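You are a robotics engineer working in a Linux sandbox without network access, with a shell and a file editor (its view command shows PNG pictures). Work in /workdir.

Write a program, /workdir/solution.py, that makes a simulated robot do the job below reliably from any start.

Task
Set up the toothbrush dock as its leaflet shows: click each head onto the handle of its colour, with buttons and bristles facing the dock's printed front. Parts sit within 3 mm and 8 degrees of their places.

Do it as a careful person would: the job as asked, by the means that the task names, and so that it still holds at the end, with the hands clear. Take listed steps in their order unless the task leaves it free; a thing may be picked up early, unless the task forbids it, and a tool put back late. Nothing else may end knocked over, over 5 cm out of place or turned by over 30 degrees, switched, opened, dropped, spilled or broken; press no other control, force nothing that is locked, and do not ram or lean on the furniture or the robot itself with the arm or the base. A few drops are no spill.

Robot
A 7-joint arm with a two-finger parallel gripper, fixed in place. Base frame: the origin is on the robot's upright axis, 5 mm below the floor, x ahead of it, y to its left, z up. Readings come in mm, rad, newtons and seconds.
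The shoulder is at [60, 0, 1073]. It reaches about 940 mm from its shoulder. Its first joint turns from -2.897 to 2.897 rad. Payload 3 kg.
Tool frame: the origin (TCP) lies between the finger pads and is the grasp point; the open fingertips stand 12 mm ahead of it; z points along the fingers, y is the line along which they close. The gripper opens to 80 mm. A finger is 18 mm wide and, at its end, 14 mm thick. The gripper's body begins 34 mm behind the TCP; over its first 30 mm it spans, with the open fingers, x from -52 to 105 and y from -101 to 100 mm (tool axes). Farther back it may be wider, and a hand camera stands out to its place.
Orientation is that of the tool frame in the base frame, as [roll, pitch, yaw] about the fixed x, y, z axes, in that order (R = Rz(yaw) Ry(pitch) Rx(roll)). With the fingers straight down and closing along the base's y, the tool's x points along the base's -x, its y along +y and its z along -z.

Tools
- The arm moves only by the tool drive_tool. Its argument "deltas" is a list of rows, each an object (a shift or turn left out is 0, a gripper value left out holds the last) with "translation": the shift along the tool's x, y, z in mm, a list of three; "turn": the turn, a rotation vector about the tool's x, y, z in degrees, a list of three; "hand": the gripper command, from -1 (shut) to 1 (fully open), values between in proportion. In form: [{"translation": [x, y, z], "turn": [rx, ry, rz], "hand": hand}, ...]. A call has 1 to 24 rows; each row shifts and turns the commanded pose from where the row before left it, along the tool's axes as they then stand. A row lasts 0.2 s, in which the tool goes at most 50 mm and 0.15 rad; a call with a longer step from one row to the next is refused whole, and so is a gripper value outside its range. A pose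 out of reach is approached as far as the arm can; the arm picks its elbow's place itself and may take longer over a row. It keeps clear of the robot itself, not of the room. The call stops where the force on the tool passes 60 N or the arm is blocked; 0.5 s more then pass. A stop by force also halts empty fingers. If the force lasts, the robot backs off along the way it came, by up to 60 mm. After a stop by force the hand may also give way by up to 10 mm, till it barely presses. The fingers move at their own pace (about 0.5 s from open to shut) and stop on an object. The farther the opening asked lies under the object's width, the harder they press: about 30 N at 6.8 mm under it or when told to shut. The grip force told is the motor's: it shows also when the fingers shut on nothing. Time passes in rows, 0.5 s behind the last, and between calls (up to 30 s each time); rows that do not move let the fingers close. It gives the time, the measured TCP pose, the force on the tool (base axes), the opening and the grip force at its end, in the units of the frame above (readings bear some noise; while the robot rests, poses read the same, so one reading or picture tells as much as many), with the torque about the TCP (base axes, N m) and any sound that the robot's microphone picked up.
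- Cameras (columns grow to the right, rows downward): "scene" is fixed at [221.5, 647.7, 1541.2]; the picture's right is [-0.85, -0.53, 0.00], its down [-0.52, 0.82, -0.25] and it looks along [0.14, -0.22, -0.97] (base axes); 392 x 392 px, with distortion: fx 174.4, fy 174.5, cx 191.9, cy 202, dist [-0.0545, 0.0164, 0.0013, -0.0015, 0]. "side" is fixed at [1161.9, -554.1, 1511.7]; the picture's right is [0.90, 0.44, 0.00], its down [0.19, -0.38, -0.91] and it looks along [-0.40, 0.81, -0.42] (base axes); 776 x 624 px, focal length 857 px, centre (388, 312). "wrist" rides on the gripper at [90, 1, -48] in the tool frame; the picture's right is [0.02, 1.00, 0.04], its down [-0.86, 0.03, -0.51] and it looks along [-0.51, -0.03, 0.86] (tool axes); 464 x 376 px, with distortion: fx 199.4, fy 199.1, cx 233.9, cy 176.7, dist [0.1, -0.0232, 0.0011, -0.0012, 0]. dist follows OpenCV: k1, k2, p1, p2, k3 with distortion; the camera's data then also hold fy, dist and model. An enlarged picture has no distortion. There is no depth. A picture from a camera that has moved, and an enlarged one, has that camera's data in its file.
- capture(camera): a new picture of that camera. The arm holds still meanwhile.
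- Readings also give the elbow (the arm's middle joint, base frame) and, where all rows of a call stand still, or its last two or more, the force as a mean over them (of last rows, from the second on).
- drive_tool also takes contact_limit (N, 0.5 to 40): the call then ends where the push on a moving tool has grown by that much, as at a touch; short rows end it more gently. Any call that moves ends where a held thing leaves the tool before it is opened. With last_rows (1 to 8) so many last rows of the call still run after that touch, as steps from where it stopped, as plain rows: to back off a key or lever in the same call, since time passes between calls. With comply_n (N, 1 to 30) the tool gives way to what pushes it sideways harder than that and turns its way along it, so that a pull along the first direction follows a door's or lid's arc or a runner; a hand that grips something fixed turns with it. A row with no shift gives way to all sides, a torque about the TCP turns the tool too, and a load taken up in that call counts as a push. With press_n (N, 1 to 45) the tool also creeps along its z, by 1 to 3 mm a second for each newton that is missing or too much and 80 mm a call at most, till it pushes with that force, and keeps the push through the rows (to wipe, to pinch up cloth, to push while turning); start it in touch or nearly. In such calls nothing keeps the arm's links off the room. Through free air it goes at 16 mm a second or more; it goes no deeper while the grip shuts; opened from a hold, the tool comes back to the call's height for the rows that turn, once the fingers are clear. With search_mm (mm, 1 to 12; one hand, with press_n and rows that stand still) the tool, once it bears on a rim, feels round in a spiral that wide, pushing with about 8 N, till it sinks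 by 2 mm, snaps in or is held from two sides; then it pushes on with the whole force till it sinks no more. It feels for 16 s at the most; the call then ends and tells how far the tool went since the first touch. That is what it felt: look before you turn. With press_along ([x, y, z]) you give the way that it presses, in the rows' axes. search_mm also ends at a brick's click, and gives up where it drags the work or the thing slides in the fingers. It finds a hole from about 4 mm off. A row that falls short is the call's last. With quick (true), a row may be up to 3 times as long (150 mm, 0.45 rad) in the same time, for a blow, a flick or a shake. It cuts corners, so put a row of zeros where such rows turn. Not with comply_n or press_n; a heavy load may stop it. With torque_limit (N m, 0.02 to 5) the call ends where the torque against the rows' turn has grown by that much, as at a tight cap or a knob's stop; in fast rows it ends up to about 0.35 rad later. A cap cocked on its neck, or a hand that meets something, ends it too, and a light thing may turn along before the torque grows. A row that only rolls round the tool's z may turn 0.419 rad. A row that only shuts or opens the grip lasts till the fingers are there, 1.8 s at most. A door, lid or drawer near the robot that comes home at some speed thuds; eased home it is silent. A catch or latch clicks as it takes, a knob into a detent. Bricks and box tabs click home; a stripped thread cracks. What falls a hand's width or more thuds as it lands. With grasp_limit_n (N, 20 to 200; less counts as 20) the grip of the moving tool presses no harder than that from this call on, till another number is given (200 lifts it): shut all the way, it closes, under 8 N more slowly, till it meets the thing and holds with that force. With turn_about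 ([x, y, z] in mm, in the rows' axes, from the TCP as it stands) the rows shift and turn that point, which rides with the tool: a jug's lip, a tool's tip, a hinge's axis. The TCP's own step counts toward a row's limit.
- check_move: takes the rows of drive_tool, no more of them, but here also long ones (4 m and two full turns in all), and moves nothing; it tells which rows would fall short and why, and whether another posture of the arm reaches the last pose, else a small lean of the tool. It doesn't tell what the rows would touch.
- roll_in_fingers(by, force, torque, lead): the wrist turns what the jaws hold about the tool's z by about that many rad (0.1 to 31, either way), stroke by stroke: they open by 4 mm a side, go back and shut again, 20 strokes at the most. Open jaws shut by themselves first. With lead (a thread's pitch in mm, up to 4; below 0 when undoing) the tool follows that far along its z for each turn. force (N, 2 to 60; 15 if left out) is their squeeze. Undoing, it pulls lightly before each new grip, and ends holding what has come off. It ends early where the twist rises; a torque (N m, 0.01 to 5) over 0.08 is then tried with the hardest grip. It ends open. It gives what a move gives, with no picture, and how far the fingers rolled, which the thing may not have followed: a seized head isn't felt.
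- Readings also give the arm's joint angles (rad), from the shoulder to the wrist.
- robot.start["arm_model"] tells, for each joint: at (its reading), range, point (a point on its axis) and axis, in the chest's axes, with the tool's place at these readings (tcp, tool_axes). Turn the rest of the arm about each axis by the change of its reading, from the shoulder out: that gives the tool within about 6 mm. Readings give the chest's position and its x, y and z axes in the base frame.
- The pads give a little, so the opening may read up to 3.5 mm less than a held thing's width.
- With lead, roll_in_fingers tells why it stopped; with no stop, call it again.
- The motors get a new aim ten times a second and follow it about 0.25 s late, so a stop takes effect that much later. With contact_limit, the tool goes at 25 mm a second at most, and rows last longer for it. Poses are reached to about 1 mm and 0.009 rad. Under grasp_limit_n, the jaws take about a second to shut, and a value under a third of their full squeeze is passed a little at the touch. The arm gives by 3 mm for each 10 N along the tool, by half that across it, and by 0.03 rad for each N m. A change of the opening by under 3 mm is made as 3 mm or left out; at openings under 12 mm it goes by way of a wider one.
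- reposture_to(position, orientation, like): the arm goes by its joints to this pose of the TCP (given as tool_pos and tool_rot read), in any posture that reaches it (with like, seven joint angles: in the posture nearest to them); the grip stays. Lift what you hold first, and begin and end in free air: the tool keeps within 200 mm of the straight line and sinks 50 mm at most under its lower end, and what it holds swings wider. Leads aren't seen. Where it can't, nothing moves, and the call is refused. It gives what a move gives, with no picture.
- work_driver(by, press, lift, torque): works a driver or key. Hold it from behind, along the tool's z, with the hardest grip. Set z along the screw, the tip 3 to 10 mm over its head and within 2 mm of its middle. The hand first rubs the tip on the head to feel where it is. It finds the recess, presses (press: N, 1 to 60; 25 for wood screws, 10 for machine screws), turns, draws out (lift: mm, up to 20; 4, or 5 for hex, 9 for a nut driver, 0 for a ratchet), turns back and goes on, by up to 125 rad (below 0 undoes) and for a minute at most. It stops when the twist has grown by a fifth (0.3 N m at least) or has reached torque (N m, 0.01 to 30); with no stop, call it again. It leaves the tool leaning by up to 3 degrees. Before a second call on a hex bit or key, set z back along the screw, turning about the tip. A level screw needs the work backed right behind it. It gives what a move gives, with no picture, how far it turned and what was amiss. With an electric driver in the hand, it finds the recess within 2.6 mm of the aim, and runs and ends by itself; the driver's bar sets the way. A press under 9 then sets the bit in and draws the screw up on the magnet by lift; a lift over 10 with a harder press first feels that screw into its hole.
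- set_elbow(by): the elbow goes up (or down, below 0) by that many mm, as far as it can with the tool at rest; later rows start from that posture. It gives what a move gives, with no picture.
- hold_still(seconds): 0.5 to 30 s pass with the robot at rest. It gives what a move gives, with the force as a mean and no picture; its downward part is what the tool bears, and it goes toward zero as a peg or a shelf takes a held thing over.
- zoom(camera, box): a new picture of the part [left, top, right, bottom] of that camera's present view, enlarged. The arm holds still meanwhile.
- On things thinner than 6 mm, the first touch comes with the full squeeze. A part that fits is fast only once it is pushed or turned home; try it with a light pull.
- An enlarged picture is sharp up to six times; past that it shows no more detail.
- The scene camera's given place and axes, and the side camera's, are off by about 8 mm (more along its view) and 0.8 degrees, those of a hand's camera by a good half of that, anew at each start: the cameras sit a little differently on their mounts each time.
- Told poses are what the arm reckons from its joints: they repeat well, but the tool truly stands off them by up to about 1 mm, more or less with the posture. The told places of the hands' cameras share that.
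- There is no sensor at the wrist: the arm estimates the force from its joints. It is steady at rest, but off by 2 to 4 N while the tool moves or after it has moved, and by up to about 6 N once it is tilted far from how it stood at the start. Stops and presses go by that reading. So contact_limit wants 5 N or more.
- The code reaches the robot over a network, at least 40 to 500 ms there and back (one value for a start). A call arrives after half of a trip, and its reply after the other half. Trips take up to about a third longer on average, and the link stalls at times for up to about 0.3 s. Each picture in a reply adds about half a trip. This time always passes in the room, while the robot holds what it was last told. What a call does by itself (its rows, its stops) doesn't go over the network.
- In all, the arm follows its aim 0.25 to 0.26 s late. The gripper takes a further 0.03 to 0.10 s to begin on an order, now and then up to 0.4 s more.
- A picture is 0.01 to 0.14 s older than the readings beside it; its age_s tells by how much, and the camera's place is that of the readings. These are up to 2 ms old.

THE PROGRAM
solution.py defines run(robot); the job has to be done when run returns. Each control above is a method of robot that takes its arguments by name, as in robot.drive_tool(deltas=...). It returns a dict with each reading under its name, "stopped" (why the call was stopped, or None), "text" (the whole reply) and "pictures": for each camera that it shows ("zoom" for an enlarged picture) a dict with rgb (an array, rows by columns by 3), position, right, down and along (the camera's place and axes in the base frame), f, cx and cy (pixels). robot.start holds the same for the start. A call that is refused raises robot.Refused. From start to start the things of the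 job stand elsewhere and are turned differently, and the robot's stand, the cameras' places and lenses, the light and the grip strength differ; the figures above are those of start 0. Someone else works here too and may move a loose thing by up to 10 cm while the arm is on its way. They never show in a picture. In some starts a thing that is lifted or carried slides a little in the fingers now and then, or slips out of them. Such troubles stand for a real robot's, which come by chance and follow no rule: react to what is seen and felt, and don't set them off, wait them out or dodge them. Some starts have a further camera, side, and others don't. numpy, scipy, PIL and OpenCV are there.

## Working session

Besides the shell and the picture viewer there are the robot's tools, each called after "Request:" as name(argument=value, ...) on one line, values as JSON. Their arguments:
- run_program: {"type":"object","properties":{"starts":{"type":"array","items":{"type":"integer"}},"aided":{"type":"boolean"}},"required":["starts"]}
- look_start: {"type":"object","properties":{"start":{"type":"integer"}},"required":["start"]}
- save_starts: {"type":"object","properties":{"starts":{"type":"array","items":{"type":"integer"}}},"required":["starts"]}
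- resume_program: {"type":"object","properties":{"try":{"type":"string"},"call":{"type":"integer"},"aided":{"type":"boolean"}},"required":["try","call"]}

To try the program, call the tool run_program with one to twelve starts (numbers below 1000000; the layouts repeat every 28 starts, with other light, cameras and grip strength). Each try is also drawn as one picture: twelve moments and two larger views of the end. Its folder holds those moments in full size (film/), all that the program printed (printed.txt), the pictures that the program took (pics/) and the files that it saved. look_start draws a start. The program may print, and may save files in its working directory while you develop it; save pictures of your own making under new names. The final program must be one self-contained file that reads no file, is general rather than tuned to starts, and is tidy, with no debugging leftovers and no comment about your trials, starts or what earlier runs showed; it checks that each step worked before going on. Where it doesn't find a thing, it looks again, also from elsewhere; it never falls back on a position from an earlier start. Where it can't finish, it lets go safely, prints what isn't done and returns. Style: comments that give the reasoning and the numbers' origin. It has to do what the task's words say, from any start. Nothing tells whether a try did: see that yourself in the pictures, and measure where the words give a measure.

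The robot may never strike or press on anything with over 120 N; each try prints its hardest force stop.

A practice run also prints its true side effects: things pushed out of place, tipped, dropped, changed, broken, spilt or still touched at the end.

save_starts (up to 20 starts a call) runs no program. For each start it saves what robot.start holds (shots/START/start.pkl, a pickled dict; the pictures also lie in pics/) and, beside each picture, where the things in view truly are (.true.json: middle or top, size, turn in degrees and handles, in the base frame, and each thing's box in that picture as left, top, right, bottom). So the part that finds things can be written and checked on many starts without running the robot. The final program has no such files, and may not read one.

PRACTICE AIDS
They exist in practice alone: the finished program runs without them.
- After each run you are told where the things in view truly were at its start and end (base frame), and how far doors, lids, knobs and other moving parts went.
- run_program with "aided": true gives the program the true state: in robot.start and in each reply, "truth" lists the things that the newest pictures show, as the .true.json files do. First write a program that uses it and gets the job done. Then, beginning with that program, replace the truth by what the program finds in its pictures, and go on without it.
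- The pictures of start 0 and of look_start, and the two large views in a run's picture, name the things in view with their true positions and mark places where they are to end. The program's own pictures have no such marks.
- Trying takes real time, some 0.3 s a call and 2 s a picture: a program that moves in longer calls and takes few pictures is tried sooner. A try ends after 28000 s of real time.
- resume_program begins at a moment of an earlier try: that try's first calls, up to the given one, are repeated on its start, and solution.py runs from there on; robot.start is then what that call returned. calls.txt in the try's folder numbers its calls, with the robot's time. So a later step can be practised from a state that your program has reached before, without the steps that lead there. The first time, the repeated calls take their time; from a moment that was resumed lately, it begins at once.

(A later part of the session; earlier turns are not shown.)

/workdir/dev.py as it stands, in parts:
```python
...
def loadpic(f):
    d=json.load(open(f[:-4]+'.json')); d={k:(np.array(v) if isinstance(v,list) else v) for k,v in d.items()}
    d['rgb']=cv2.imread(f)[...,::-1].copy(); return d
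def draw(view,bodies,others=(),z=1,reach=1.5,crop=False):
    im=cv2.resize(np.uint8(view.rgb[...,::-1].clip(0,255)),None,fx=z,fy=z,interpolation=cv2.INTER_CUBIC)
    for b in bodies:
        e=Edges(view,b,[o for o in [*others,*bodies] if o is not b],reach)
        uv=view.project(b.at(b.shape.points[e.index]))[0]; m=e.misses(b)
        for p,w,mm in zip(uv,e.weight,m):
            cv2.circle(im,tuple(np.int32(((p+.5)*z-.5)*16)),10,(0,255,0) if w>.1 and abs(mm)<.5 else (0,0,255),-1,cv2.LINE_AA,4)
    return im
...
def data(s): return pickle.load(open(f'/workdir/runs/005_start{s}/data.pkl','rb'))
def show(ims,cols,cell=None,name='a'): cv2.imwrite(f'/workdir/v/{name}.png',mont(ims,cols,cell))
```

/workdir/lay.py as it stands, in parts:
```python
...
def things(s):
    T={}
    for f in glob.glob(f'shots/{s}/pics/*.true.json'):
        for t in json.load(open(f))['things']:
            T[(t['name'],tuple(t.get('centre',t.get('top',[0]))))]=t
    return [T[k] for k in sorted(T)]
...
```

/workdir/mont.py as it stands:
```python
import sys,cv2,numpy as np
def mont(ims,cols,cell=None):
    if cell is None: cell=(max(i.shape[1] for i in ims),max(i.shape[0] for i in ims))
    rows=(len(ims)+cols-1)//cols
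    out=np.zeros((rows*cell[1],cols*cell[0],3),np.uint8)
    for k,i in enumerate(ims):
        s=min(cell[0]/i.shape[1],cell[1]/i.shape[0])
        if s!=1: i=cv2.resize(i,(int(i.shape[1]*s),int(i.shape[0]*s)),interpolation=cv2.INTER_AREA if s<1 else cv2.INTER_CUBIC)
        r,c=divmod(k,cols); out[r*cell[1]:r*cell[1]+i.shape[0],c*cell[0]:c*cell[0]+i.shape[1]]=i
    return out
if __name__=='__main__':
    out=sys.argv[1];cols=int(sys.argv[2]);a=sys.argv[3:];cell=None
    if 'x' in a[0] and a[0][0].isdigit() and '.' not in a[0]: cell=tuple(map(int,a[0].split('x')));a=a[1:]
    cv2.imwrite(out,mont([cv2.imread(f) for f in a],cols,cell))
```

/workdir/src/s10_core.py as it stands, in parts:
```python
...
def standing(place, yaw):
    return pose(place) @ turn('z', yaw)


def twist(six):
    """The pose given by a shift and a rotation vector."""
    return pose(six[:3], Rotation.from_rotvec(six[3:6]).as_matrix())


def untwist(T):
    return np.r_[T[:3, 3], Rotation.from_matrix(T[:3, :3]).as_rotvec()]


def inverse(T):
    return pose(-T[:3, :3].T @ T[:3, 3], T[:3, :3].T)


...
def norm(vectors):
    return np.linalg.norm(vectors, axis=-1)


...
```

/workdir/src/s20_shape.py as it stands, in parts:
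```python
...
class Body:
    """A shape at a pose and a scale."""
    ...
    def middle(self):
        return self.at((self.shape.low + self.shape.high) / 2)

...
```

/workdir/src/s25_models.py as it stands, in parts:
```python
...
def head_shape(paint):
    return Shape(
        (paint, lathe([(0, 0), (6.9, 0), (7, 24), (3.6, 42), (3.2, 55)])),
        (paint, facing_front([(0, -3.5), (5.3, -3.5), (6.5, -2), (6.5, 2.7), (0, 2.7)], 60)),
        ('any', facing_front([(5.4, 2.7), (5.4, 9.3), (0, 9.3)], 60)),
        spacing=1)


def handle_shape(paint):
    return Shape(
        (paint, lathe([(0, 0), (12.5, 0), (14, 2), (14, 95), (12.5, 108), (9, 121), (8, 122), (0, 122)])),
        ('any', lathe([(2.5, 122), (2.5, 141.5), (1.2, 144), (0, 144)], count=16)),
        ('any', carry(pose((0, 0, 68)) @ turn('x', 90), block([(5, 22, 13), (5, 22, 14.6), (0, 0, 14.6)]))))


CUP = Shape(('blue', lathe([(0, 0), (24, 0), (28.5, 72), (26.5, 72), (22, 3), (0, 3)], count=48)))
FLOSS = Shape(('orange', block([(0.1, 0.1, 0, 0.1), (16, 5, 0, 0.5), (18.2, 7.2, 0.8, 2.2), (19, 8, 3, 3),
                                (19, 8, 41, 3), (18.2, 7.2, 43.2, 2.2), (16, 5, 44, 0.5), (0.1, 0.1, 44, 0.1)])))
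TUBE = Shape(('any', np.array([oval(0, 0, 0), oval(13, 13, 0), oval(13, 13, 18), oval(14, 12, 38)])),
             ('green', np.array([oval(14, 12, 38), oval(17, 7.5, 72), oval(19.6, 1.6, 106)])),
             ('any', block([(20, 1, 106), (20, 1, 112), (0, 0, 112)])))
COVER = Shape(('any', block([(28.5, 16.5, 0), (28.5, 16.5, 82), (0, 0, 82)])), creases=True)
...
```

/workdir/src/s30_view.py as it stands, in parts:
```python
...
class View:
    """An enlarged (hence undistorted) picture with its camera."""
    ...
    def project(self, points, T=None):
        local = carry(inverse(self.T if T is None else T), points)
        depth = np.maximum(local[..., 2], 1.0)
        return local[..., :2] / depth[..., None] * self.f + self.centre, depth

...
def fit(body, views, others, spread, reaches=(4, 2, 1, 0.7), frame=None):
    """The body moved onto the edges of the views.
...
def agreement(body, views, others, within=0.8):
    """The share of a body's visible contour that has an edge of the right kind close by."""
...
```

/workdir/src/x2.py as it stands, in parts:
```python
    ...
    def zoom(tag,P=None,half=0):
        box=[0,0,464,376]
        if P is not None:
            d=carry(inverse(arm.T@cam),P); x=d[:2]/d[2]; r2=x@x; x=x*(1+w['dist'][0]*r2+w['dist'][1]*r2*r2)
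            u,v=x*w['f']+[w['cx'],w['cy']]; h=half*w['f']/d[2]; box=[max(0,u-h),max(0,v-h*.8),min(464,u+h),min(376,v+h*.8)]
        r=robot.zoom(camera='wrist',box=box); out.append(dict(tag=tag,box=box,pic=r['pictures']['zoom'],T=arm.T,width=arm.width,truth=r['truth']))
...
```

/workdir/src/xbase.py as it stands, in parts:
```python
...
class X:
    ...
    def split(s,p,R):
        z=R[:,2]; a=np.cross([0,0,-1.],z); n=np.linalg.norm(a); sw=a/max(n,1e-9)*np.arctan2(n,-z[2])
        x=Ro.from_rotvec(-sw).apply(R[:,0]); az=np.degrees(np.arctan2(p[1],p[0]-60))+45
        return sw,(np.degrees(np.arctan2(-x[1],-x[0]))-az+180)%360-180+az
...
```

```bash
cd /workdir && cat src/s30_view.py src/s35_find.py
```

```text
# ----------------------------------------------------------------------------
# Pictures, and fitting shapes to their edges
# ----------------------------------------------------------------------------

# Hue, hue tolerance (degrees) and least saturation of each plastic. The tolerances
# leave room for a colour cast yet keep neighbouring hues and pale stone apart.
HUES = {'yellow': (50, 14, 0.62), 'orange': (23, 13, 0.66), 'pink': (337, 24, 0.22),
        'teal': (180, 24, 0.42), 'blue': (220, 16, 0.45), 'green': (122, 26, 0.42)}


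def painted(rgb, paint):
    """From 0 to 1: how well each pixel (values 0 to 255) has this plastic's colour."""
    hsv = cv2.cvtColor(np.float32(rgb), cv2.COLOR_RGB2HSV)
    hue, tolerance, saturation = HUES[paint]
    return (np.clip((tolerance - abs(wrap(hsv[..., 0] - hue))) / 6 + 0.5, 0, 1)
            * np.clip((hsv[..., 1] - saturation) / 0.14 + 0.5, 0, 1)
            * np.clip((hsv[..., 2] - 22) / 16, 0, 1))


def sample(image, uv):
    """Pixel values at an array (rows, columns, 2) of places."""
    uv = np.float32(uv)
    return np.concatenate([cv2.remap(image, uv[k:k + 30000], None, cv2.INTER_LINEAR,
                                     borderMode=cv2.BORDER_REPLICATE)
                           for k in range(0, len(uv), 30000)])  # remap's limit on rows


class View:
    """An enlarged (hence undistorted) picture with its camera."""

    def __init__(self, picture, mount=np.eye(4), fingers=()):
        self.rgb = cv2.GaussianBlur(np.float32(picture['rgb']), (0, 0), 0.8)
        self.size = np.array(self.rgb.shape[1::-1])
        self.f = picture['f']
        self.centre = np.array([picture['cx'], picture['cy']]) - 0.5  # told from the pixels' corner
        self.told = pose(picture['position'],
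                         np.c_[picture['right'], picture['down'], picture['along']])
        self.T = self.told @ mount
        self.fingers = list(fingers)
        self.masks = {}

    @property
    def eye(self):
        return self.T[:3, 3]

    def project(self, points, T=None):
        local = carry(inverse(self.T if T is None else T), points)
        depth = np.maximum(local[..., 2], 1.0)
        return local[..., :2] / depth[..., None] * self.f + self.centre, depth

    def ray(self, uv):
        flat = (np.asarray(uv, float) - self.centre) / self.f
        return unit(np.concatenate([flat, np.ones_like(flat[..., :1])], -1) @ self.T[:3, :3].T)

    def on_level(self, uv, z):
        ray = self.ray(uv)
        return self.eye + ray * ((z - self.eye[2]) / ray[..., 2:])

    def inside(self, uv, border=2):
        return np.all((uv >= border) & (uv <= self.size - 1 - border), -1)

    def mask(self, paint):
        if paint not in self.masks:
            self.masks[paint] = painted(self.rgb, paint)
        return self.masks[paint]

    def shows(self, points, bodies, slack=1.0):
        """Which points are in the picture and not over `slack` mm behind a body or finger."""
        uv, depth = self.project(points)
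        seen = self.inside(uv) & (depth > 1)
        for body in [*bodies, *self.fingers]:
            box = self.project(body.corners())[0]
            near = np.flatnonzero(seen & np.all((uv >= box.min(0) - 1) & (uv <= box.max(0) + 1), 1))
            if not len(near):
                continue
            quad, far = self.project(body.at(body.shape.quads))
            one, other = quad[:, 2] - quad[:, 0], quad[:, 3] - quad[:, 1]
            facing = (one[:, 0] * other[:, 1] < one[:, 1] * other[:, 0]) & (far.min(1) > 1)
            quad, far = quad[facing], far[facing]
            low, high, (u, v) = quad.min(1), quad.max(1), uv[near].T[..., None]
            i, j = np.nonzero((u >= low[:, 0]) & (u <= high[:, 0]) & (v >= low[:, 1]) & (v <= high[:, 1]))
            for triangle in ([0, 1, 2], [0, 2, 3]):
                spokes = quad[j][:, triangle] - uv[near[i], None]
                a, b = np.roll(spokes, -1, 1), np.roll(spokes, -2, 1)
                share = a[..., 1] * b[..., 0] - a[..., 0] * b[..., 1]
                hit = share.sum(1) / np.maximum((share / far[j][:, triangle]).sum(1), 1e-12)
                covers = np.all(share >= 0, 1) & (share.sum(1) > 1e-6) & (hit < depth[near[i]] - slack)
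                seen[near[i[covers]]] = False
        return seen


class Edges:
    """A body's contour points in a view, each with the picture's edge found across it."""

    def __init__(self, view, body, others, reach):
        shape = body.shape
        k = shape.outline(body.own(view.eye))
        k = k[shape.paint[k] != 'unused']
        k = k[view.shows(body.at(shape.points[k]), [body, *others])]
        uv, depth = view.project(body.at(shape.points[k]))
        along = view.project(body.at(shape.points[k] + 0.1 * shape.along[k]))[0] - uv
        out = view.project(body.at(shape.points[k] + 0.1 * shape.outward[k]))[0] - uv
        # An edge that points at the camera crowds its points: weigh them by the length shown.
        shown = np.minimum(norm(along) * depth / view.f / 0.1, 1)
        along = unit(along)
        across = along[:, ::-1] * [1, -1]
        across *= np.where(np.sum(across * out, 1) < 0, -1, 1)[:, None]
        offset, trust = np.zeros((2, len(k)))
        if len(k):
            half = int(np.clip(reach * view.f / np.median(depth), 2, 70))
            offset, trust = self.search(view, uv, along, across, half, shape.paint[k])
        self.view, self.index, self.across, self.shown = view, k, across, shown
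        self.found = uv + offset[:, None] * across
        self.weight = trust * shown * view.inside(self.found)
        self.mm = depth / view.f

    @staticmethod
    def search(view, uv, along, across, half, paints):
        """The sub-pixel offset of the best edge on each line, and how far to trust it."""
        steps = np.arange(-half - 4, half + 5)
        line = uv[:, None] + steps[None, :, None] * across[:, None]
        rgb = np.mean([sample(view.rgb, line + side * along[:, None]) for side in (-1.5, 0, 1.5)], 0)
        change = np.gradient(rgb, axis=1)
        slope = norm(change)
        gate = np.ones_like(slope)
        for paint in set(paints):
            rows = paints == paint
            if paint in HUES:    # the plastic's colour has to end there
                share = painted(rgb[rows], paint)
                inner = np.maximum(np.roll(share, 2, 1), np.roll(share, 4, 1))
                outer = np.minimum(np.roll(share, -2, 1), np.roll(share, -4, 1))
                gate[rows] = np.clip(1.5 * (inner - outer), 0, 1)
            elif paint == 'light':    # white on the dark plate
                gate[rows] = change[rows].sum(2) < 0
        peak = (slope >= np.roll(slope, 1, 1)) & (slope > np.roll(slope, -1, 1)) & (abs(steps) <= half)
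        strength = gate * peak * slope / (slope + 6)    # picture grain makes slopes of 1 to 2
        best = np.argmax(strength * (1 - 0.4 * (steps / half) ** 2), 1).clip(1, len(steps) - 2)
        rows = np.arange(len(uv))
        a, b, c = (slope[rows, best + d] for d in (-1, 0, 1))
        fine = np.clip(0.5 * (c - a) / np.maximum(2 * b - a - c, 1e-6), -0.5, 0.5)
        return steps[best] + fine, np.clip(2 * strength[rows, best] - 0.3, 0, 1)

    def misses(self, body, camera=None):
        """By how many mm each contour point misses its edge."""
        uv = self.view.project(body.at(body.shape.points[self.index]), camera)[0]
        return np.sum((uv - self.found) * self.across, 1) * self.mm


def solve(misses, weight, x, spread, tolerance, rounds=4):
    """Robust least squares; each x is expected to lie within its spread of zero."""
    for _ in range(rounds):
        miss = misses(x)
        slope = np.array([(misses(x + step) - miss) / 1e-3 for step in np.diag(spread) * 1e-3]).T
        # Neighbouring points share their errors, so about ten of them count as one.
        w = weight / (1 + (miss / tolerance) ** 2) ** 2 / tolerance ** 2 / 10
        normal = slope.T @ (w[:, None] * slope) + np.eye(len(x))
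        x = x - spread * np.linalg.solve(normal, slope.T @ (w * miss) + x / spread)
    return x


def fit(body, views, others, spread, reaches=(4, 2, 1, 0.7), frame=None):
    """The body moved onto the edges of the views.

    spread: how far it may be off in shift (3, mm), turn (3, rad) and relative scale,
    along the axes of `frame` (by default level axes through its foot)."""
    frame = pose(body.T[:3, 3]) if frame is None else frame
    spread = np.array(spread, float)
    free = np.flatnonzero(spread)

    def trial(x):
        full = np.zeros(7)
        full[free] = x
        return Body(body.shape, frame @ twist(full) @ inverse(frame) @ body.T, body.scale * (1 + full[6]))

    def misses(x):
        moved = trial(x)
        return np.concatenate([e.misses(moved) for e in edges])

    x = np.zeros(len(free))
    for reach in reaches:
        edges = [Edges(view, trial(x), others, reach) for view in views]
        x = solve(misses, np.concatenate([e.weight for e in edges]), x, spread[free], 0.7 * reach)
    return trial(x)


def agreement(body, views, others, within=0.8):
    """The share of a body's visible contour that has an edge of the right kind close by."""
    met = total = 0.0
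    for view in views:
        edges = Edges(view, body, others, 1.5 * within)
        close = abs(edges.misses(body)) < np.maximum(within, 1.2 * edges.mm)
        met += np.sum(np.minimum(2 * edges.weight, edges.shown) * close)
        total += np.sum(edges.shown)
    return met / (total + 8)    # a handful of points proves nothing


# ----------------------------------------------------------------------------
# Finding things in pictures
# ----------------------------------------------------------------------------

def blobs(view, paint, least=12):
    """Middles and areas of the patches of one colour, largest first."""
    _, _, stats, middles = cv2.connectedComponentsWithStats(np.uint8(view.mask(paint) > 0.5))
    areas = stats[:, cv2.CC_STAT_AREA]
    return [(middles[k], areas[k]) for k in 1 + np.argsort(-areas[1:])[:12] if areas[k] >= least]


def find_dock(view):
    """(agreement, dock) from one view, by the pair of coloured sockets.

    One view cannot tell size from distance, so the dock is taken at scale 1."""
    best = (0.0, None)
    for (pink, a), (teal, b) in itertools.product(blobs(view, 'pink'), blobs(view, 'teal')):
        rays = view.ray([pink, teal])
        gap = norm(pink - teal) / np.sqrt(max(a, b))    # 55 mm apart, about 35 mm across
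        if not (0.3 < a / b < 3.3 and 0.6 < gap < 3 and rays[:, 2].max() < -0.1):
            continue
        rays /= -rays[:, 2:]
        pink_at, teal_at = view.eye + rays * 55 / norm(rays[0] - rays[1])
        dock = Body(DOCK, standing(pink_at, heading(pink_at - teal_at)) @ pose((-10, -10, -34)))
        dock = fit(dock, [view], [], (20, 20, 30, 0, 0, 0.1, 0), (8, 5, 3, 2))
        best = max(best, (agreement(dock, [view], []), dock), key=lambda found: found[0])
    return best


def crossing(eyes, points):
    """The place nearest to the sight lines from the eyes through the points."""
    across = [np.eye(3) - np.outer(d, d) for d in unit(np.subtract(points, eyes))]
    return np.linalg.solve(sum(across), sum(a @ eye for a, eye in zip(across, eyes)))


def calibrate(views, dock):
    """The hand camera's true seat, and the dock, such that all views agree on the dock.

    The told seat is some 5 mm and half a degree off, far more than the seats' play."""
    def trial(x):
        return twist(x[:6]), Body(DOCK, dock.T @ twist(x[6:12]), dock.scale * (1 + x[12]))

    def misses(x):
        mount, body = trial(x)
        return np.concatenate([e.misses(body, e.view.told @ mount) for e in edges])

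    edges = []
    for view in views:    # each view finds its edges by a fit of its own
        alone = fit(dock, [view], [], (10, 10, 10, 0.02, 0.02, 0.05, 0), (9, 7, 5, 3, 2, 1))
        if agreement(alone, [view], []) < 0.6:
            alone = fit(find_dock(view)[1] or alone, [view], [], (5, 5, 5, 0.02, 0.02, 0.02, 0))
        if agreement(alone, [view], []) > 0.6:
            edges.append(Edges(view, alone, [], 0.8))
    if len(edges) < 4:
        raise Trouble('the dock shows in too few views to calibrate the hand camera')
    x = np.zeros(13)
    spread = np.array([5, 5, 6, 0.01, 0.01, 0.01, 20, 20, 20, 0.001, 0.001, 0.1, 0.1])
    for tolerance in (10, 3, 1):
        x = solve(misses, np.concatenate([e.weight for e in edges]), x, spread, tolerance)
    return trial(x)
```

```bash
cd /workdir && cat src/s40_arm.py src/x2.py dev.py /tmp/t1.py; ls runs
```

```text
# ----------------------------------------------------------------------------
# The arm
# ----------------------------------------------------------------------------

class Trouble(Exception):
    """A step did not work out; the message says how."""


def hand_pose(place, yaw, tilt=0.0):
    """Fingers down and the camera looking along `yaw`; tilt swings the fingers that way."""
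    return standing(place, yaw) @ turn('y', 180 - tilt)


class Arm:
    """Moves by absolute poses, and a model of what the arm can reach."""

    def __init__(self, robot):
        self.robot, self.reply = robot, robot.start
        self.aim = self.T    # rows add to the commanded pose, which differs a little from the told one
        self.opening = self.width
        model = robot.start['arm_model']
        joints, axes = np.array(model['point']), np.array(model['axis'])
        self.shoulder = robot.start['chest position'] + joints[0]
        self.upper, self.fore = norm(joints[3] - joints[1]), norm(joints[4] - joints[3])
        self.crank = np.arccos(unit(joints[4] - joints[3]) @ axes[4])
        hand = model['tcp'] - joints[5]
        self.hand_length = hand @ axes[6]
        self.hand_offset = norm(hand - self.hand_length * axes[6])
        self.roll_range = np.degrees(model['range'][6])

    @property
    def T(self):
        return pose(self.reply['tool_pos'], Rotation.from_euler('xyz', self.reply['tool_rot']).as_matrix())

    @property
    def width(self):
        return self.reply['width']

    @property
    def force(self):
        return np.array(self.reply.get('mean force', self.reply['force']))

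    def bearing(self, place):
        return heading(place - self.shoulder)

    def wrist(self, T):
        """With the elbow up: the wrist's centre, the forearm's axis, and the way from there to the hand."""
        z = T[:3, 2]
        root = T[:3, 3] - self.hand_length * z
        forearm = unit((root - self.shoulder) * [1, 1, 0])
        for _ in range(4):
            aside = unit(forearm - (forearm @ z) * z)
            centre = root - self.hand_offset * aside
            span = centre - self.shoulder
            length = norm(span)
            corner = (self.fore ** 2 + length ** 2 - self.upper ** 2) / (2 * self.fore * length)
            rise = np.arcsin(span[2] / length) - np.arccos(np.clip(corner, -1, 1)) - self.crank
            forearm = unit(span * [1, 1, 0]) * np.cos(rise) + UP * np.sin(rise)
        return centre, forearm, aside

    def spare(self, T):
        """Room to the nearest limit of stretch (mm) or of a wrist joint (degrees); under 0: none."""
        centre, forearm, aside = self.wrist(T)
        length = norm(centre - self.shoulder)
        bend = np.degrees(np.arccos(forearm @ T[:3, 2]))
        roll = np.degrees(np.arctan2(aside @ T[:3, 1], -aside @ T[:3, 0]))
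        low, high = self.roll_range
        return min(self.upper + self.fore - 4 - length,
                   length - 300,     # nearer, the arm folds against itself
                   bend - 15,        # a straight wrist is singular
                   (high - low) / 2 - 10 - abs(wrap(roll - (high + low) / 2)))

    def between(self, A, B, step=40.0, swing=0.13):
        """Poses from A (left out) to B, rolling the way round that the last joint allows."""
        ends = []
        for T in (A, B):
            axis = np.cross(-UP, T[:3, 2])
            tilt = unit(axis) * np.arctan2(norm(axis), -T[2, 2])
            middle = self.bearing(T[:3, 3]) - self.roll_range.mean()
            yaw = middle + wrap(heading(Rotation.from_rotvec(-tilt).apply(-T[:3, 0])) - middle)
            ends.append(np.r_[T[:3, 3], tilt, yaw])
        change = ends[1] - ends[0]
        angle = norm(change[3:6]) + abs(np.radians(change[6]))
        count = int(max(norm(change[:3]) / step, angle / swing)) + 1
        return [twist(s[:6]) @ hand_pose((0, 0, 0), s[6]) for s in np.linspace(*ends, count + 1)[1:]]

    def drive(self, poses, **options):
        """One row for each pose. Tells whether all of them ran."""
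        for first in range(0, len(poses), 24):
            rows = []
            for T in poses[first:first + 24]:
                step = untwist(inverse(self.aim) @ T)
                rows.append({'translation': step[:3].tolist(), 'turn': np.degrees(step[3:]).tolist()})
                self.aim = T
            self.reply = self.robot.drive_tool(deltas=rows, **options)
            if self.reply['stopped'] or 'out of reach' in self.reply['text']:
                self.aim = self.T
                return False
        return True

    def move(self, *goals, step=40.0, **options):
        poses = []
        for goal in goals:
            poses += self.between(poses[-1] if poses else self.aim, goal, step)
        return self.drive(poses, **options)

    def go(self, *goals, **options):
        if not self.move(*goals, **options):
            raise Trouble(f"a move ended early ({self.reply['stopped'] or 'out of reach'})")

    def jaws(self, opening, **options):
        self.opening = float(np.clip(opening, 0, 80))
        self.reply = self.robot.drive_tool(deltas=[{'hand': self.opening / 40 - 1}, {}, {}], **options)


def run(robot):
    arm=Arm(robot); w=robot.start['pictures']['wrist']; cam=inverse(arm.T)@View(w).told
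    tr=[t for t in robot.start['truth'] if 'size' in t]
    dk=[t for t in tr if t['name']=='toothbrush dock'][0]; D=standing([*dk['centre'][:2],dk['foot_top_z'][0]],dk['yaw'])
    P=np.array([t['centre'] for t in tr if any(k in t['name'] for k in('head','handle','cover','floss','tube','cup'))])
    C=np.r_[cv2.minEnclosingCircle(np.float32(P[:,:2]))[0],D[2,3]+55]
    out=[]
    def zoom(tag,P=None,half=0):
        box=[0,0,464,376]
        if P is not None:
            d=carry(inverse(arm.T@cam),P); x=d[:2]/d[2]; r2=x@x; x=x*(1+w['dist'][0]*r2+w['dist'][1]*r2*r2)
            u,v=x*w['f']+[w['cx'],w['cy']]; h=half*w['f']/d[2]; box=[max(0,u-h),max(0,v-h*.8),min(464,u+h),min(376,v+h*.8)]
        r=robot.zoom(camera='wrist',box=box); out.append(dict(tag=tag,box=box,pic=r['pictures']['zoom'],T=arm.T,width=arm.width,truth=r['truth']))
    def look(P,yaw,tilt,incl,dist):
        for t,i in sorted(itertools.product(range(0,40,5),range(0,20,5)),key=sum):
            T=hand_pose((0,0,0),yaw,tilt); a=arm.bearing(P); T=turn('z',a)@turn('y',-t)@turn('z',-a)@T
            d=T[:3,:3]@[-np.sin(np.radians(incl+i)),0,np.cos(np.radians(incl+i))]
            T[:3,3]=P-d*dist-T[:3,:3]@cam[:3,3]
            if arm.spare(T)>3 and T[2,3]>D[2,3]+165: break
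        else: print('none',yaw); return False
        ok=arm.move(T); print(ok,t,i,round(arm.spare(T)),np.round(arm.T[:3,3]-T[:3,3],1),arm.reply['joint angles'],round(T[2,3]-D[2,3]))
        if not ok: print(arm.reply['text'])
        return True
    Q=carry(D,[-15,0,30]); y=dk['yaw']+90
    for dy,t,i,d in((0,0,22,290),(0,20,25,300),(-70,0,25,250),(80,0,25,250),(170,0,25,250)):
        if look(Q,y+dy,t,i,d): zoom('wide'); zoom('dock',Q,165)
    y=arm.bearing(C)
    for dy,t,i,d in((160,0,25,270),(80,0,30,270),(0,0,25,270),(0,15,30,300),(-80,0,30,270)):
        if look(C,y+dy,t,i,d): zoom('tray',C,185)
    pickle.dump(dict(views=out,start=robot.start),open('data.pkl','wb'))
import pickle
import glob,json,pickle,os,sys,time
from mont import mont
for _f in sorted(glob.glob('/workdir/src/s[0-9]*.py')): exec(compile(open(_f).read(),_f,'exec'))
np.set_printoptions(precision=2,suppress=True,linewidth=170)
def loadpic(f):
    d=json.load(open(f[:-4]+'.json')); d={k:(np.array(v) if isinstance(v,list) else v) for k,v in d.items()}
    d['rgb']=cv2.imread(f)[...,::-1].copy(); return d
def draw(view,bodies,others=(),z=1,reach=1.5,crop=False):
    im=cv2.resize(np.uint8(view.rgb[...,::-1].clip(0,255)),None,fx=z,fy=z,interpolation=cv2.INTER_CUBIC)
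    for b in bodies:
        e=Edges(view,b,[o for o in [*others,*bodies] if o is not b],reach)
        uv=view.project(b.at(b.shape.points[e.index]))[0]; m=e.misses(b)
        for p,w,mm in zip(uv,e.weight,m):
            cv2.circle(im,tuple(np.int32(((p+.5)*z-.5)*16)),10,(0,255,0) if w>.1 and abs(mm)<.5 else (0,0,255),-1,cv2.LINE_AA,4)
    return im
SS=[0,1,2,3,4,6,7,8,9,10,12,13]
def data(s): return pickle.load(open(f'/workdir/runs/005_start{s}/data.pkl','rb'))
def show(ims,cols,cell=None,name='a'): cv2.imwrite(f'/workdir/v/{name}.png',mont(ims,cols,cell))
import sys; sys.path.insert(0,'/workdir')
from dev import *
out={}
for s in SS:
    d=data(s); t0=time.time()
    dk=[t for t in d['start']['truth'] if t['name']=='toothbrush dock'][0]
    W=[View(v['pic']) for v in d['views'] if v['tag']=='wide']; V=[View(v['pic']) for v in d['views'] if v['tag']=='dock']
    F=[find_dock(v) for v in W]
    c=crossing([v.eye for v in W[:2]],[f[1].T[:3,3] for f in F[:2]]); sc=norm(c-W[0].eye)/norm(F[0][1].T[:3,3]-W[0].eye)
    dock=Body(DOCK,pose(c,F[0][1].T[:3,:3]),sc)
    mount,dock2=calibrate(V,dock); m2,_=calibrate(W,dock); out[s]=(mount,dock2.T,dock2.scale)
    print(s,np.array([f[0] for f in F]),round(sc,3),round(dock2.scale,4),round(dk['size'][0]/310,4),dock2.T[:3,3]-[*dk['centre'][:2],dk['foot_top_z'][0]],round(heading(dock2.T[:3,0])-dk['yaw'],1),untwist(mount)*[1,1,1,1e3,1e3,1e3],(untwist(m2)-untwist(mount))[:3],round(time.time()-t0,1))
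    for v in V: v.T=v.told@mount
    print('    ',*[fit(dock2,[v],[],(3,3,3,0,0,0,0),(1.5,.8)).T[:3,3]-dock2.T[:3,3] for v in V])
pickle.dump(out,open('/workdir/v/cal.pkl','wb'))
002_start0
003_start5
004_start5
005_start0
005_start1
005_start10
005_start12
005_start13
005_start2
005_start3
005_start4
005_start6
005_start7
005_start8
005_start9
```

View /workdir/start0/pics/000_side.png

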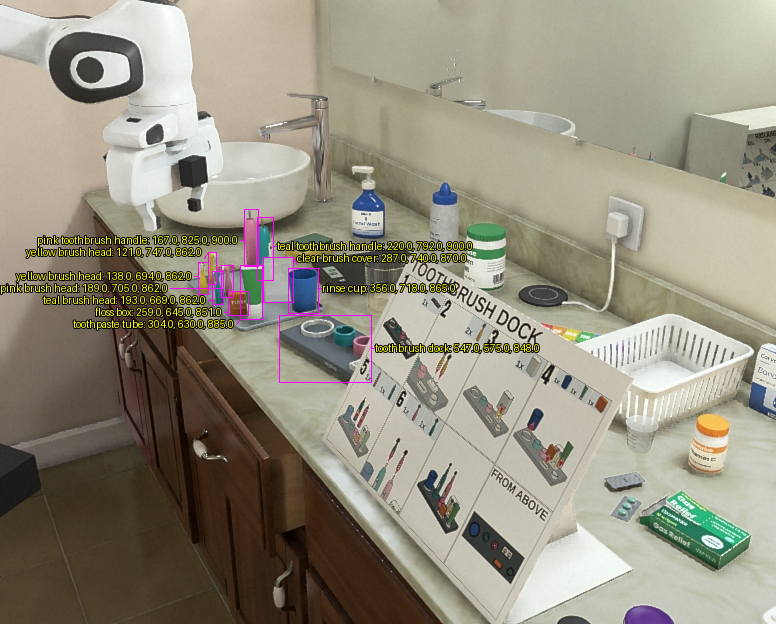

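```bash
cd /workdir && cat > /tmp/a.py <<'E'
import sys; sys.path.insert(0,'/workdir')
from dev import *
d=data(0)
ims=[v['pic']['rgb'][...,::-1].copy() for v in d['views'] if v['tag']!='wide']
show(ims[:2]+ims[5:9],3,None)
for t in d['start']['truth']: print(t)
print(d['start'].keys())
E
python3 /tmp/a.py
```

```text
{'name': 'toothbrush dock', 'centre': [547.0, 575.0, 848.0], 'size': [307.0, 109.0, 46.0], 'yaw': -23.0, 'tilt': 0, 'foot_top_z': [825.0, 871.0]}
{'name': 'teal toothbrush handle', 'centre': [220.0, 792.0, 900.0], 'size': [28.0, 28.0, 142.0], 'yaw': 99.0, 'tilt': 0, 'foot_top_z': [829.0, 972.0]}
{'name': 'pink toothbrush handle', 'centre': [167.0, 825.0, 900.0], 'size': [28.0, 28.0, 142.0], 'yaw': -94.0, 'tilt': 0, 'foot_top_z': [829.0, 972.0]}
{'name': 'yellow brush head', 'centre': [121.0, 747.0, 862.0], 'size': [14.0, 16.0, 66.0], 'yaw': 176.0, 'tilt': 0, 'foot_top_z': [829.0, 895.0]}
{'name': 'yellow brush head', 'centre': [138.0, 694.0, 862.0], 'size': [14.0, 16.0, 66.0], 'yaw': 27.0, 'tilt': 0, 'foot_top_z': [829.0, 895.0]}
{'name': 'clear brush cover', 'centre': [287.0, 740.0, 870.0], 'size': [57.0, 33.0, 81.0], 'yaw': 31.0, 'tilt': 0, 'foot_top_z': [829.0, 910.0]}
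{'name': 'floss box', 'centre': [259.0, 645.0, 851.0], 'size': [38.0, 16.0, 44.0], 'yaw': -146.0, 'tilt': 0, 'foot_top_z': [829.0, 873.0]}
{'name': 'toothpaste tube', 'centre': [304.0, 630.0, 885.0], 'size': [40.0, 26.0, 111.0], 'yaw': -149.0, 'tilt': 0, 'foot_top_z': [829.0, 940.0]}
{'name': 'rinse cup', 'centre': [356.0, 718.0, 865.0], 'size': [56.0, 56.0, 71.0], 'yaw': -54.0, 'tilt': 0, 'foot_top_z': [829.0, 901.0]}
{'name': 'teal brush head', 'centre': [193.0, 669.0, 862.0], 'size': [14.0, 16.0, 66.0], 'yaw': -119.0, 'tilt': 0, 'foot_top_z': [829.0, 895.0]}
{'name': 'pink brush head', 'centre': [189.0, 705.0, 862.0], 'size': [14.0, 16.0, 66.0], 'yaw': -80.0, 'tilt': 0, 'foot_top_z': [829.0, 895.0]}
dict_keys(['stopped', 'text', 't', 'tool_pos', 'tool_rot', 'force', 'moment', 'width', 'finger_force', 'joint angles', 'elbow', 'chest position', 'chest axes', 'truth', 'pictures', 'arm_model'])
```

View /workdir/v/a.png

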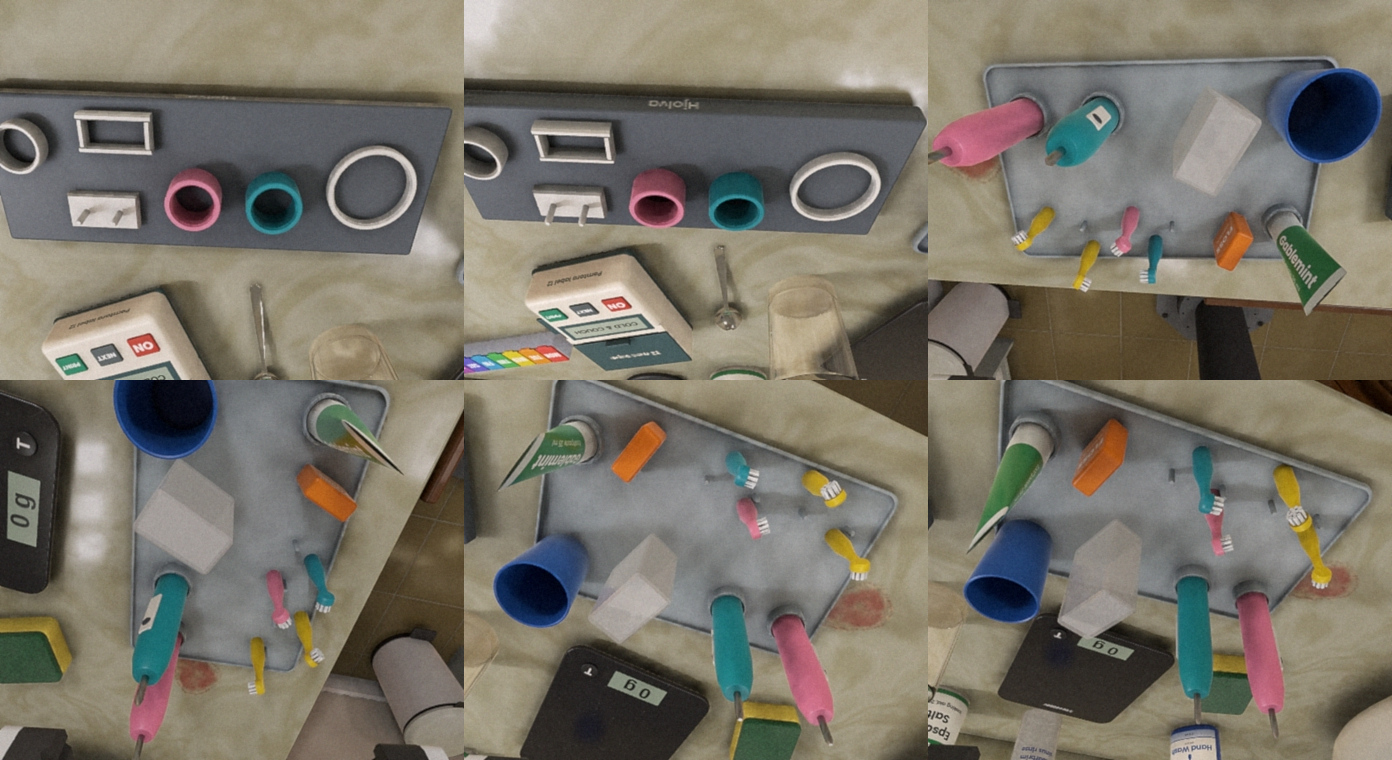

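```bash
cd /workdir && cat /tmp/g.py | head -60; ls runs/004_start5/pics | head -80 | tr '\n' ' '; cat src/x1.py; cat lay.py | head -30
```

```text
import sys; sys.path.insert(0,'/workdir')
from dev import *
fs=sorted(glob.glob('/workdir/runs/004_start5/pics/*zoom.png'))[:27]
x0=np.load('/workdir/v/m004.npy')
V=[View(loadpic(f),twist(x0)) for f in fs]
G=dict(top=20,cx=-112,cy=0,co=30.5,ci=26,ch=30, tx=-46,ty=10,so=19.5,si=15.5,sh=42,px=10,py=10, ux=126,uy=-20,uo=17,ui=14.5,uh=36, fx=62,fy=-33,fa=24,fb=12.5,fc=20.5,fd=9.5,fh=32, bx=76,by=24,ba=25,bb=13,bh=28,pd=12,pr=2.2,ph=46)
def build(g):
    t=g['top'];c=.6
    def ring(x,y,o,i,h): return lathe([(o,t),(o,h-c),(o-c,h),(i+c,h),(i,h-c),(i,t)],(x,y,0),48)
    return [('unused',block([(155,55,0),(155,55,t),(0,0,t)])),
      ('light',ring(*[g[k] for k in('cx','cy','co','ci','ch')])),('teal',ring(*[g[k] for k in('tx','ty','so','si','sh')])),('pink',ring(*[g[k] for k in('px','py','so','si','sh')])),
      ('light',ring(*[g[k] for k in('ux','uy','uo','ui','uh')])),
      ('light',block([(g['fa'],g['fb'],t),(g['fa'],g['fb'],g['fh']-c),(g['fa']-c,g['fb']-c,g['fh']),(g['fc']+c,g['fd']+c,g['fh']),(g['fc'],g['fd'],g['fh']-c),(g['fc'],g['fd'],t)],(g['fx'],g['fy'],0))),
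      ('light',block([(g['ba'],g['bb'],t),(g['ba'],g['bb'],g['bh']-c),(g['ba']-c,g['bb']-c,g['bh']),(0,0,g['bh'])],(g['bx'],g['by'],0))),
      *[('any',lathe([(g['pr'],g['bh']),(g['pr'],g['ph']-2),(1.2,g['ph']),(0,g['ph'])],(g['bx']+d*g['pd'],g['by'],0),16)) for d in(-1,1)]]
keys=list(G); g0=np.array([G[k] for k in keys],float); n=len(keys)
# keep sampling fixed: monkeypatch ceil via cached counts
_ceil=np.ceil; cache=[]
def shp(g,fresh):
    it=iter(list(cache))
    if fresh: cache.clear()
    def c(a):
        if fresh: cache.append(_ceil(a)); return cache[-1]
        return next(it)
    np.ceil=c; s=Shape(*build(dict(zip(keys,g)))); np.ceil=_ceil; return s
for perpose in (0,1):
  x=np.zeros(n+6+6*9+2); spread=np.r_[np.full(n,5),[5]*3,[.01]*3,np.tile([.3]*3+[.001]*3,9)*(1 if perpose else 1e-3),.003,.003]
  def st(x,fresh=False): return Body(shp(g0+x[:n],fresh),standing([664,219,817],-56)@twist(np.r_[0,0,0,x[-2:],0]),326/310)
  cams=lambda x:[v.told@twist(x0+x[n:n+6]+x[n+6+6*(i//3):n+12+6*(i//3)]) for i,v in enumerate(V)]
  for reach in (3,2,1,.6,.5):
    b=st(x,True)
    for v,c in zip(V,cams(x)): v.T=c
    E=[Edges(v,b,[],reach) for v in V]
    def mi(x):
        b=st(x); return np.concatenate([e.misses(b,c) for e,c in zip(E,cams(x))])
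    w=np.concatenate([e.weight for e in E]); x=solve(mi,w,x,spread,.7*reach,2); m=mi(x)
  print(np.median(abs(m[w>.3])),{k:round(float(v),2) for k,v in zip(keys,g0+x[:n])},(x0+x[n:n+6])*[1,1,1,1e3,1e3,1e3],x[-2:]*1e3)
cv2.imwrite('/workdir/v/a.png',mont([draw(V[i],[st(x,True)],z=1.3) for i in (1,2,4,7,22,24)],3))
000_scene.json 000_scene.png 000_side.json 000_side.png 000_wrist.json 000_wrist.png 057_zoom.json 057_zoom.png 059_zoom.json 059_zoom.png 060_zoom.json 060_zoom.png 062_zoom.json 062_zoom.png 063_zoom.json 063_zoom.png 064_zoom.json 064_zoom.png 067_zoom.json 067_zoom.png 068_zoom.json 068_zoom.png 069_zoom.json 069_zoom.png 071_zoom.json 071_zoom.png 073_zoom.json 073_zoom.png 074_zoom.json 074_zoom.png 076_zoom.json 076_zoom.png 077_zoom.json 077_zoom.png 079_zoom.json 079_zoom.png 081_zoom.json 081_zoom.png 083_zoom.json 083_zoom.png 084_zoom.json 084_zoom.png 087_zoom.json 087_zoom.png 088_zoom.json 088_zoom.png 089_zoom.json 089_zoom.png 091_zoom.json 091_zoom.png 092_zoom.json 092_zoom.png 093_zoom.json 093_zoom.png 096_zoom.json 096_zoom.png 097_zoom.json 097_zoom.png 098_zoom.json 098_zoom.png 101_zoom.json 101_zoom.png 102_zoom.json 102_zoom.png 103_zoom.json 103_zoom.png 107_zoom.json 107_zoom.png 108_zoom.json 108_zoom.png 109_zoom.json 109_zoom.png 110_zoom.json 110_zoom.png 111_zoom.json 111_zoom.png 112_zoom.json 112_zoom.png 113_zoom.json 113_zoom.png def run(robot):
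    x=X(robot)
    T={t['name']:t for t in robot.start['truth']}
    dk=T['toothbrush dock']; D=np.array(dk['centre']); y=dk['yaw']+90; Rd=Rz(dk['yaw'])
    x.go(D+[0,0,200],down(y))
    for d in [[0,0,0]]+[[.3,0,0]]*6+[[-.3,0,0]]*6+[[0,.3,0]]*6+[[0,-.3,0]]*6+[[0,0,.3]]*4+[[0,0,-.3]]*4+[[0,0,3]]*4+[[0,0,-3]]*4+[[0,0,3]]*4:
        x.r=robot.drive_tool(deltas=[{'translation':d}]); p,R=x.pose(); print(d,np.round(down(y).T@(p-D-[0,0,200]),1),x.r['tool_rot'],x.r['force'],x.r['joint angles'])
    for dy,t,dist,off in ((0,-20,260,0),(0,10,260,0),(-70,-10,270,0),(0,-10,270,0),(70,-15,270,0),(170,-20,270,0),(30,0,260,0)):
        x.go(*x.aim(D,y+dy,t,dist)); x.zoom(D,190); x.zoom(D+Rd@[90,0,0],85); x.zoom(D+Rd@[-60,0,0],100)
    P=D+Rd@[80,0,0]
    for dy,t,dist in ((0,0,170),(0,30,190),(0,50,220)):
        x.go(*x.aim(P+[0,0,20],y+dy,t,dist)); x.zoom(P,75);x.zoom(D+Rd@[70,25,10],40); x.zoom(D+Rd@[-50,0,0],100)
    x.go(x.pose()[0]+[0,0,200],down(y,30))
    tr=T['toothbrush tray']; C=np.array(tr['centre']); y=tr['yaw']+90
    for t,dist in ((45,330),(-30,300)):
        x.go(*x.aim(C+[0,0,50],y,t,dist))
        for t in robot.start['truth']:
            if any(k in t['name'] for k in('head','handle','cover','floss','tube','cup')):
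                x.zoom(t['centre'],t['size'][2]*0.7)
import json,pickle,glob,numpy as np
def things(s):
    T={}
    for f in glob.glob(f'shots/{s}/pics/*.true.json'):
        for t in json.load(open(f))['things']:
            T[(t['name'],tuple(t.get('centre',t.get('top',[0]))))]=t
    return [T[k] for k in sorted(T)]
if __name__=='__main__':
  import cv2
  from mont import mont
  ims=[]
  for s in range(14):
    T=things(s)
    d=pickle.load(open(f'shots/{s}/start.pkl','rb'))
    from scipy.spatial.transform import Rotation as Ro
    R=Ro.from_euler('xyz',d['tool_rot']).as_matrix(); w=d['pictures']['wrist']
    dk=[t for t in T if t['name']=='toothbrush dock'][0]
    rr=lambda t:int(np.hypot(t['centre'][0]-60,t['centre'][1]))
    print(s,d['tool_pos'],'cam',np.round(R.T@(w['position']-d['tool_pos'])),np.round(R.T@w['along'],2),w['f'],'dock',dk['centre'],dk['size'],dk['yaw'],'r',rr(dk),[rr(t) for t in T if 'handle' in t['name']],[t['name'] for t in T if t.get('tilt')], list(d['pictures']))
    im=np.full((420,480,3),255,np.uint8)
    for t in T:
        if 'size' not in t: continue
        c=(np.array(t['centre'][:2])-dk['centre'][:2])*0.6*[1,-1]+[350,330]
        b=cv2.boxPoints((tuple(c),(t['size'][0]*.6,t['size'][1]*.6),-t.get('yaw',0)))
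        col={'yellow':(0,200,220),'pink':(180,100,255),'teal':(150,150,0),'floss':(0,120,255),'rinse':(255,0,0),'toothpaste':(0,150,0)}.get(t['name'].split()[0],(90,90,90))
        cv2.polylines(im,[np.int32(b*16)],True,col,1,cv2.LINE_AA,4)
    c=(np.array([60,0])-dk['centre'][:2])*0.6*[1,-1]+[350,330]
    cv2.line(im,(350,330),tuple(np.int32(c)),(200,200,200))
    cv2.putText(im,str(s),(5,20),0,0.7,(0,0,0)); im[:,-1]=0;im[-1]=0
    ims.append(im)
```

```bash
cd /workdir && cat >> dev.py <<'E'
def shape_of(name):
    w=name.split()
    if 'head' in w and 'brush' in w: return SH.setdefault(name,head_shape(w[0]))
    if 'handle' in w and 'toothbrush' in w: return SH.setdefault(name,handle_shape(w[0]))
    return {'clear brush cover':COVER,'floss box':FLOSS,'toothpaste tube':TUBE,'rinse cup':CUP}.get(name)
SH={}
def true_parts(truth,s):
    return [(t['name'],Body(shape_of(t['name']),standing([*t['centre'][:2],t['foot_top_z'][0]],t['yaw']),s)) for t in truth if shape_of(t['name'])]
E
cat > /tmp/a.py <<'E'
import sys; sys.path.insert(0,'/workdir')
from dev import *
from lay import things
fs=sorted(glob.glob('/workdir/runs/004_start5/pics/*zoom.png'))[-20:]
x0=np.load('/workdir/v/m004.npy')
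V=[View(loadpic(f),twist(x0)) for f in fs]
P=true_parts(things(5),326/310)
ims=[]
for n,b in P:
    vs=[min(V[k:k+10],key=lambda v:norm(v.project(b.middle())[0]-v.size/2)) for k in (0,10)]
    o=[q for _,q in P if q is not b]
    b2=fit(b,vs,o,(2,2,1,0,0,.05,0)); print(n,untwist(inverse(b.T)@b2.T),agreement(b2,vs,o))
    if n not in('teal brush head','pink toothbrush handle','rinse cup'): ims+=[draw(v,[b2],o,z=1.3)[:,150:450] for v in vs]
show(ims,5)
E
python3 /tmp/a.py
```

```text
clear brush cover [-0.47 -0.61  0.5   0.    0.    0.07] 0.7816328866096877
floss box [ 0.23  0.16  0.3   0.    0.   -0.  ] 0.7113348669163887
pink brush head [-0.18  1.1   0.21  0.    0.   -0.02] 0.9475812274807457
pink toothbrush handle [-0.48 -0.92  0.76  0.    0.    0.01] 0.7534999786761573
rinse cup [-1.78 -0.26  0.55  0.    0.    0.  ] 0.3905956405773407
teal brush head [-0.57  1.23  0.38  0.    0.   -0.01] 0.8733997601630111
teal toothbrush handle [-0.87  0.37  0.69  0.    0.    0.03] 0.8769667575127184
toothpaste tube [-0.41  0.01  0.67  0.    0.    0.02] 0.6853137321709096
yellow brush head [1.07 0.83 0.47 0.   0.   0.  ] 0.9086687173407687
yellow brush head [-0.74  1.35  0.35  0.    0.    0.01] 0.9270445003220993
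```

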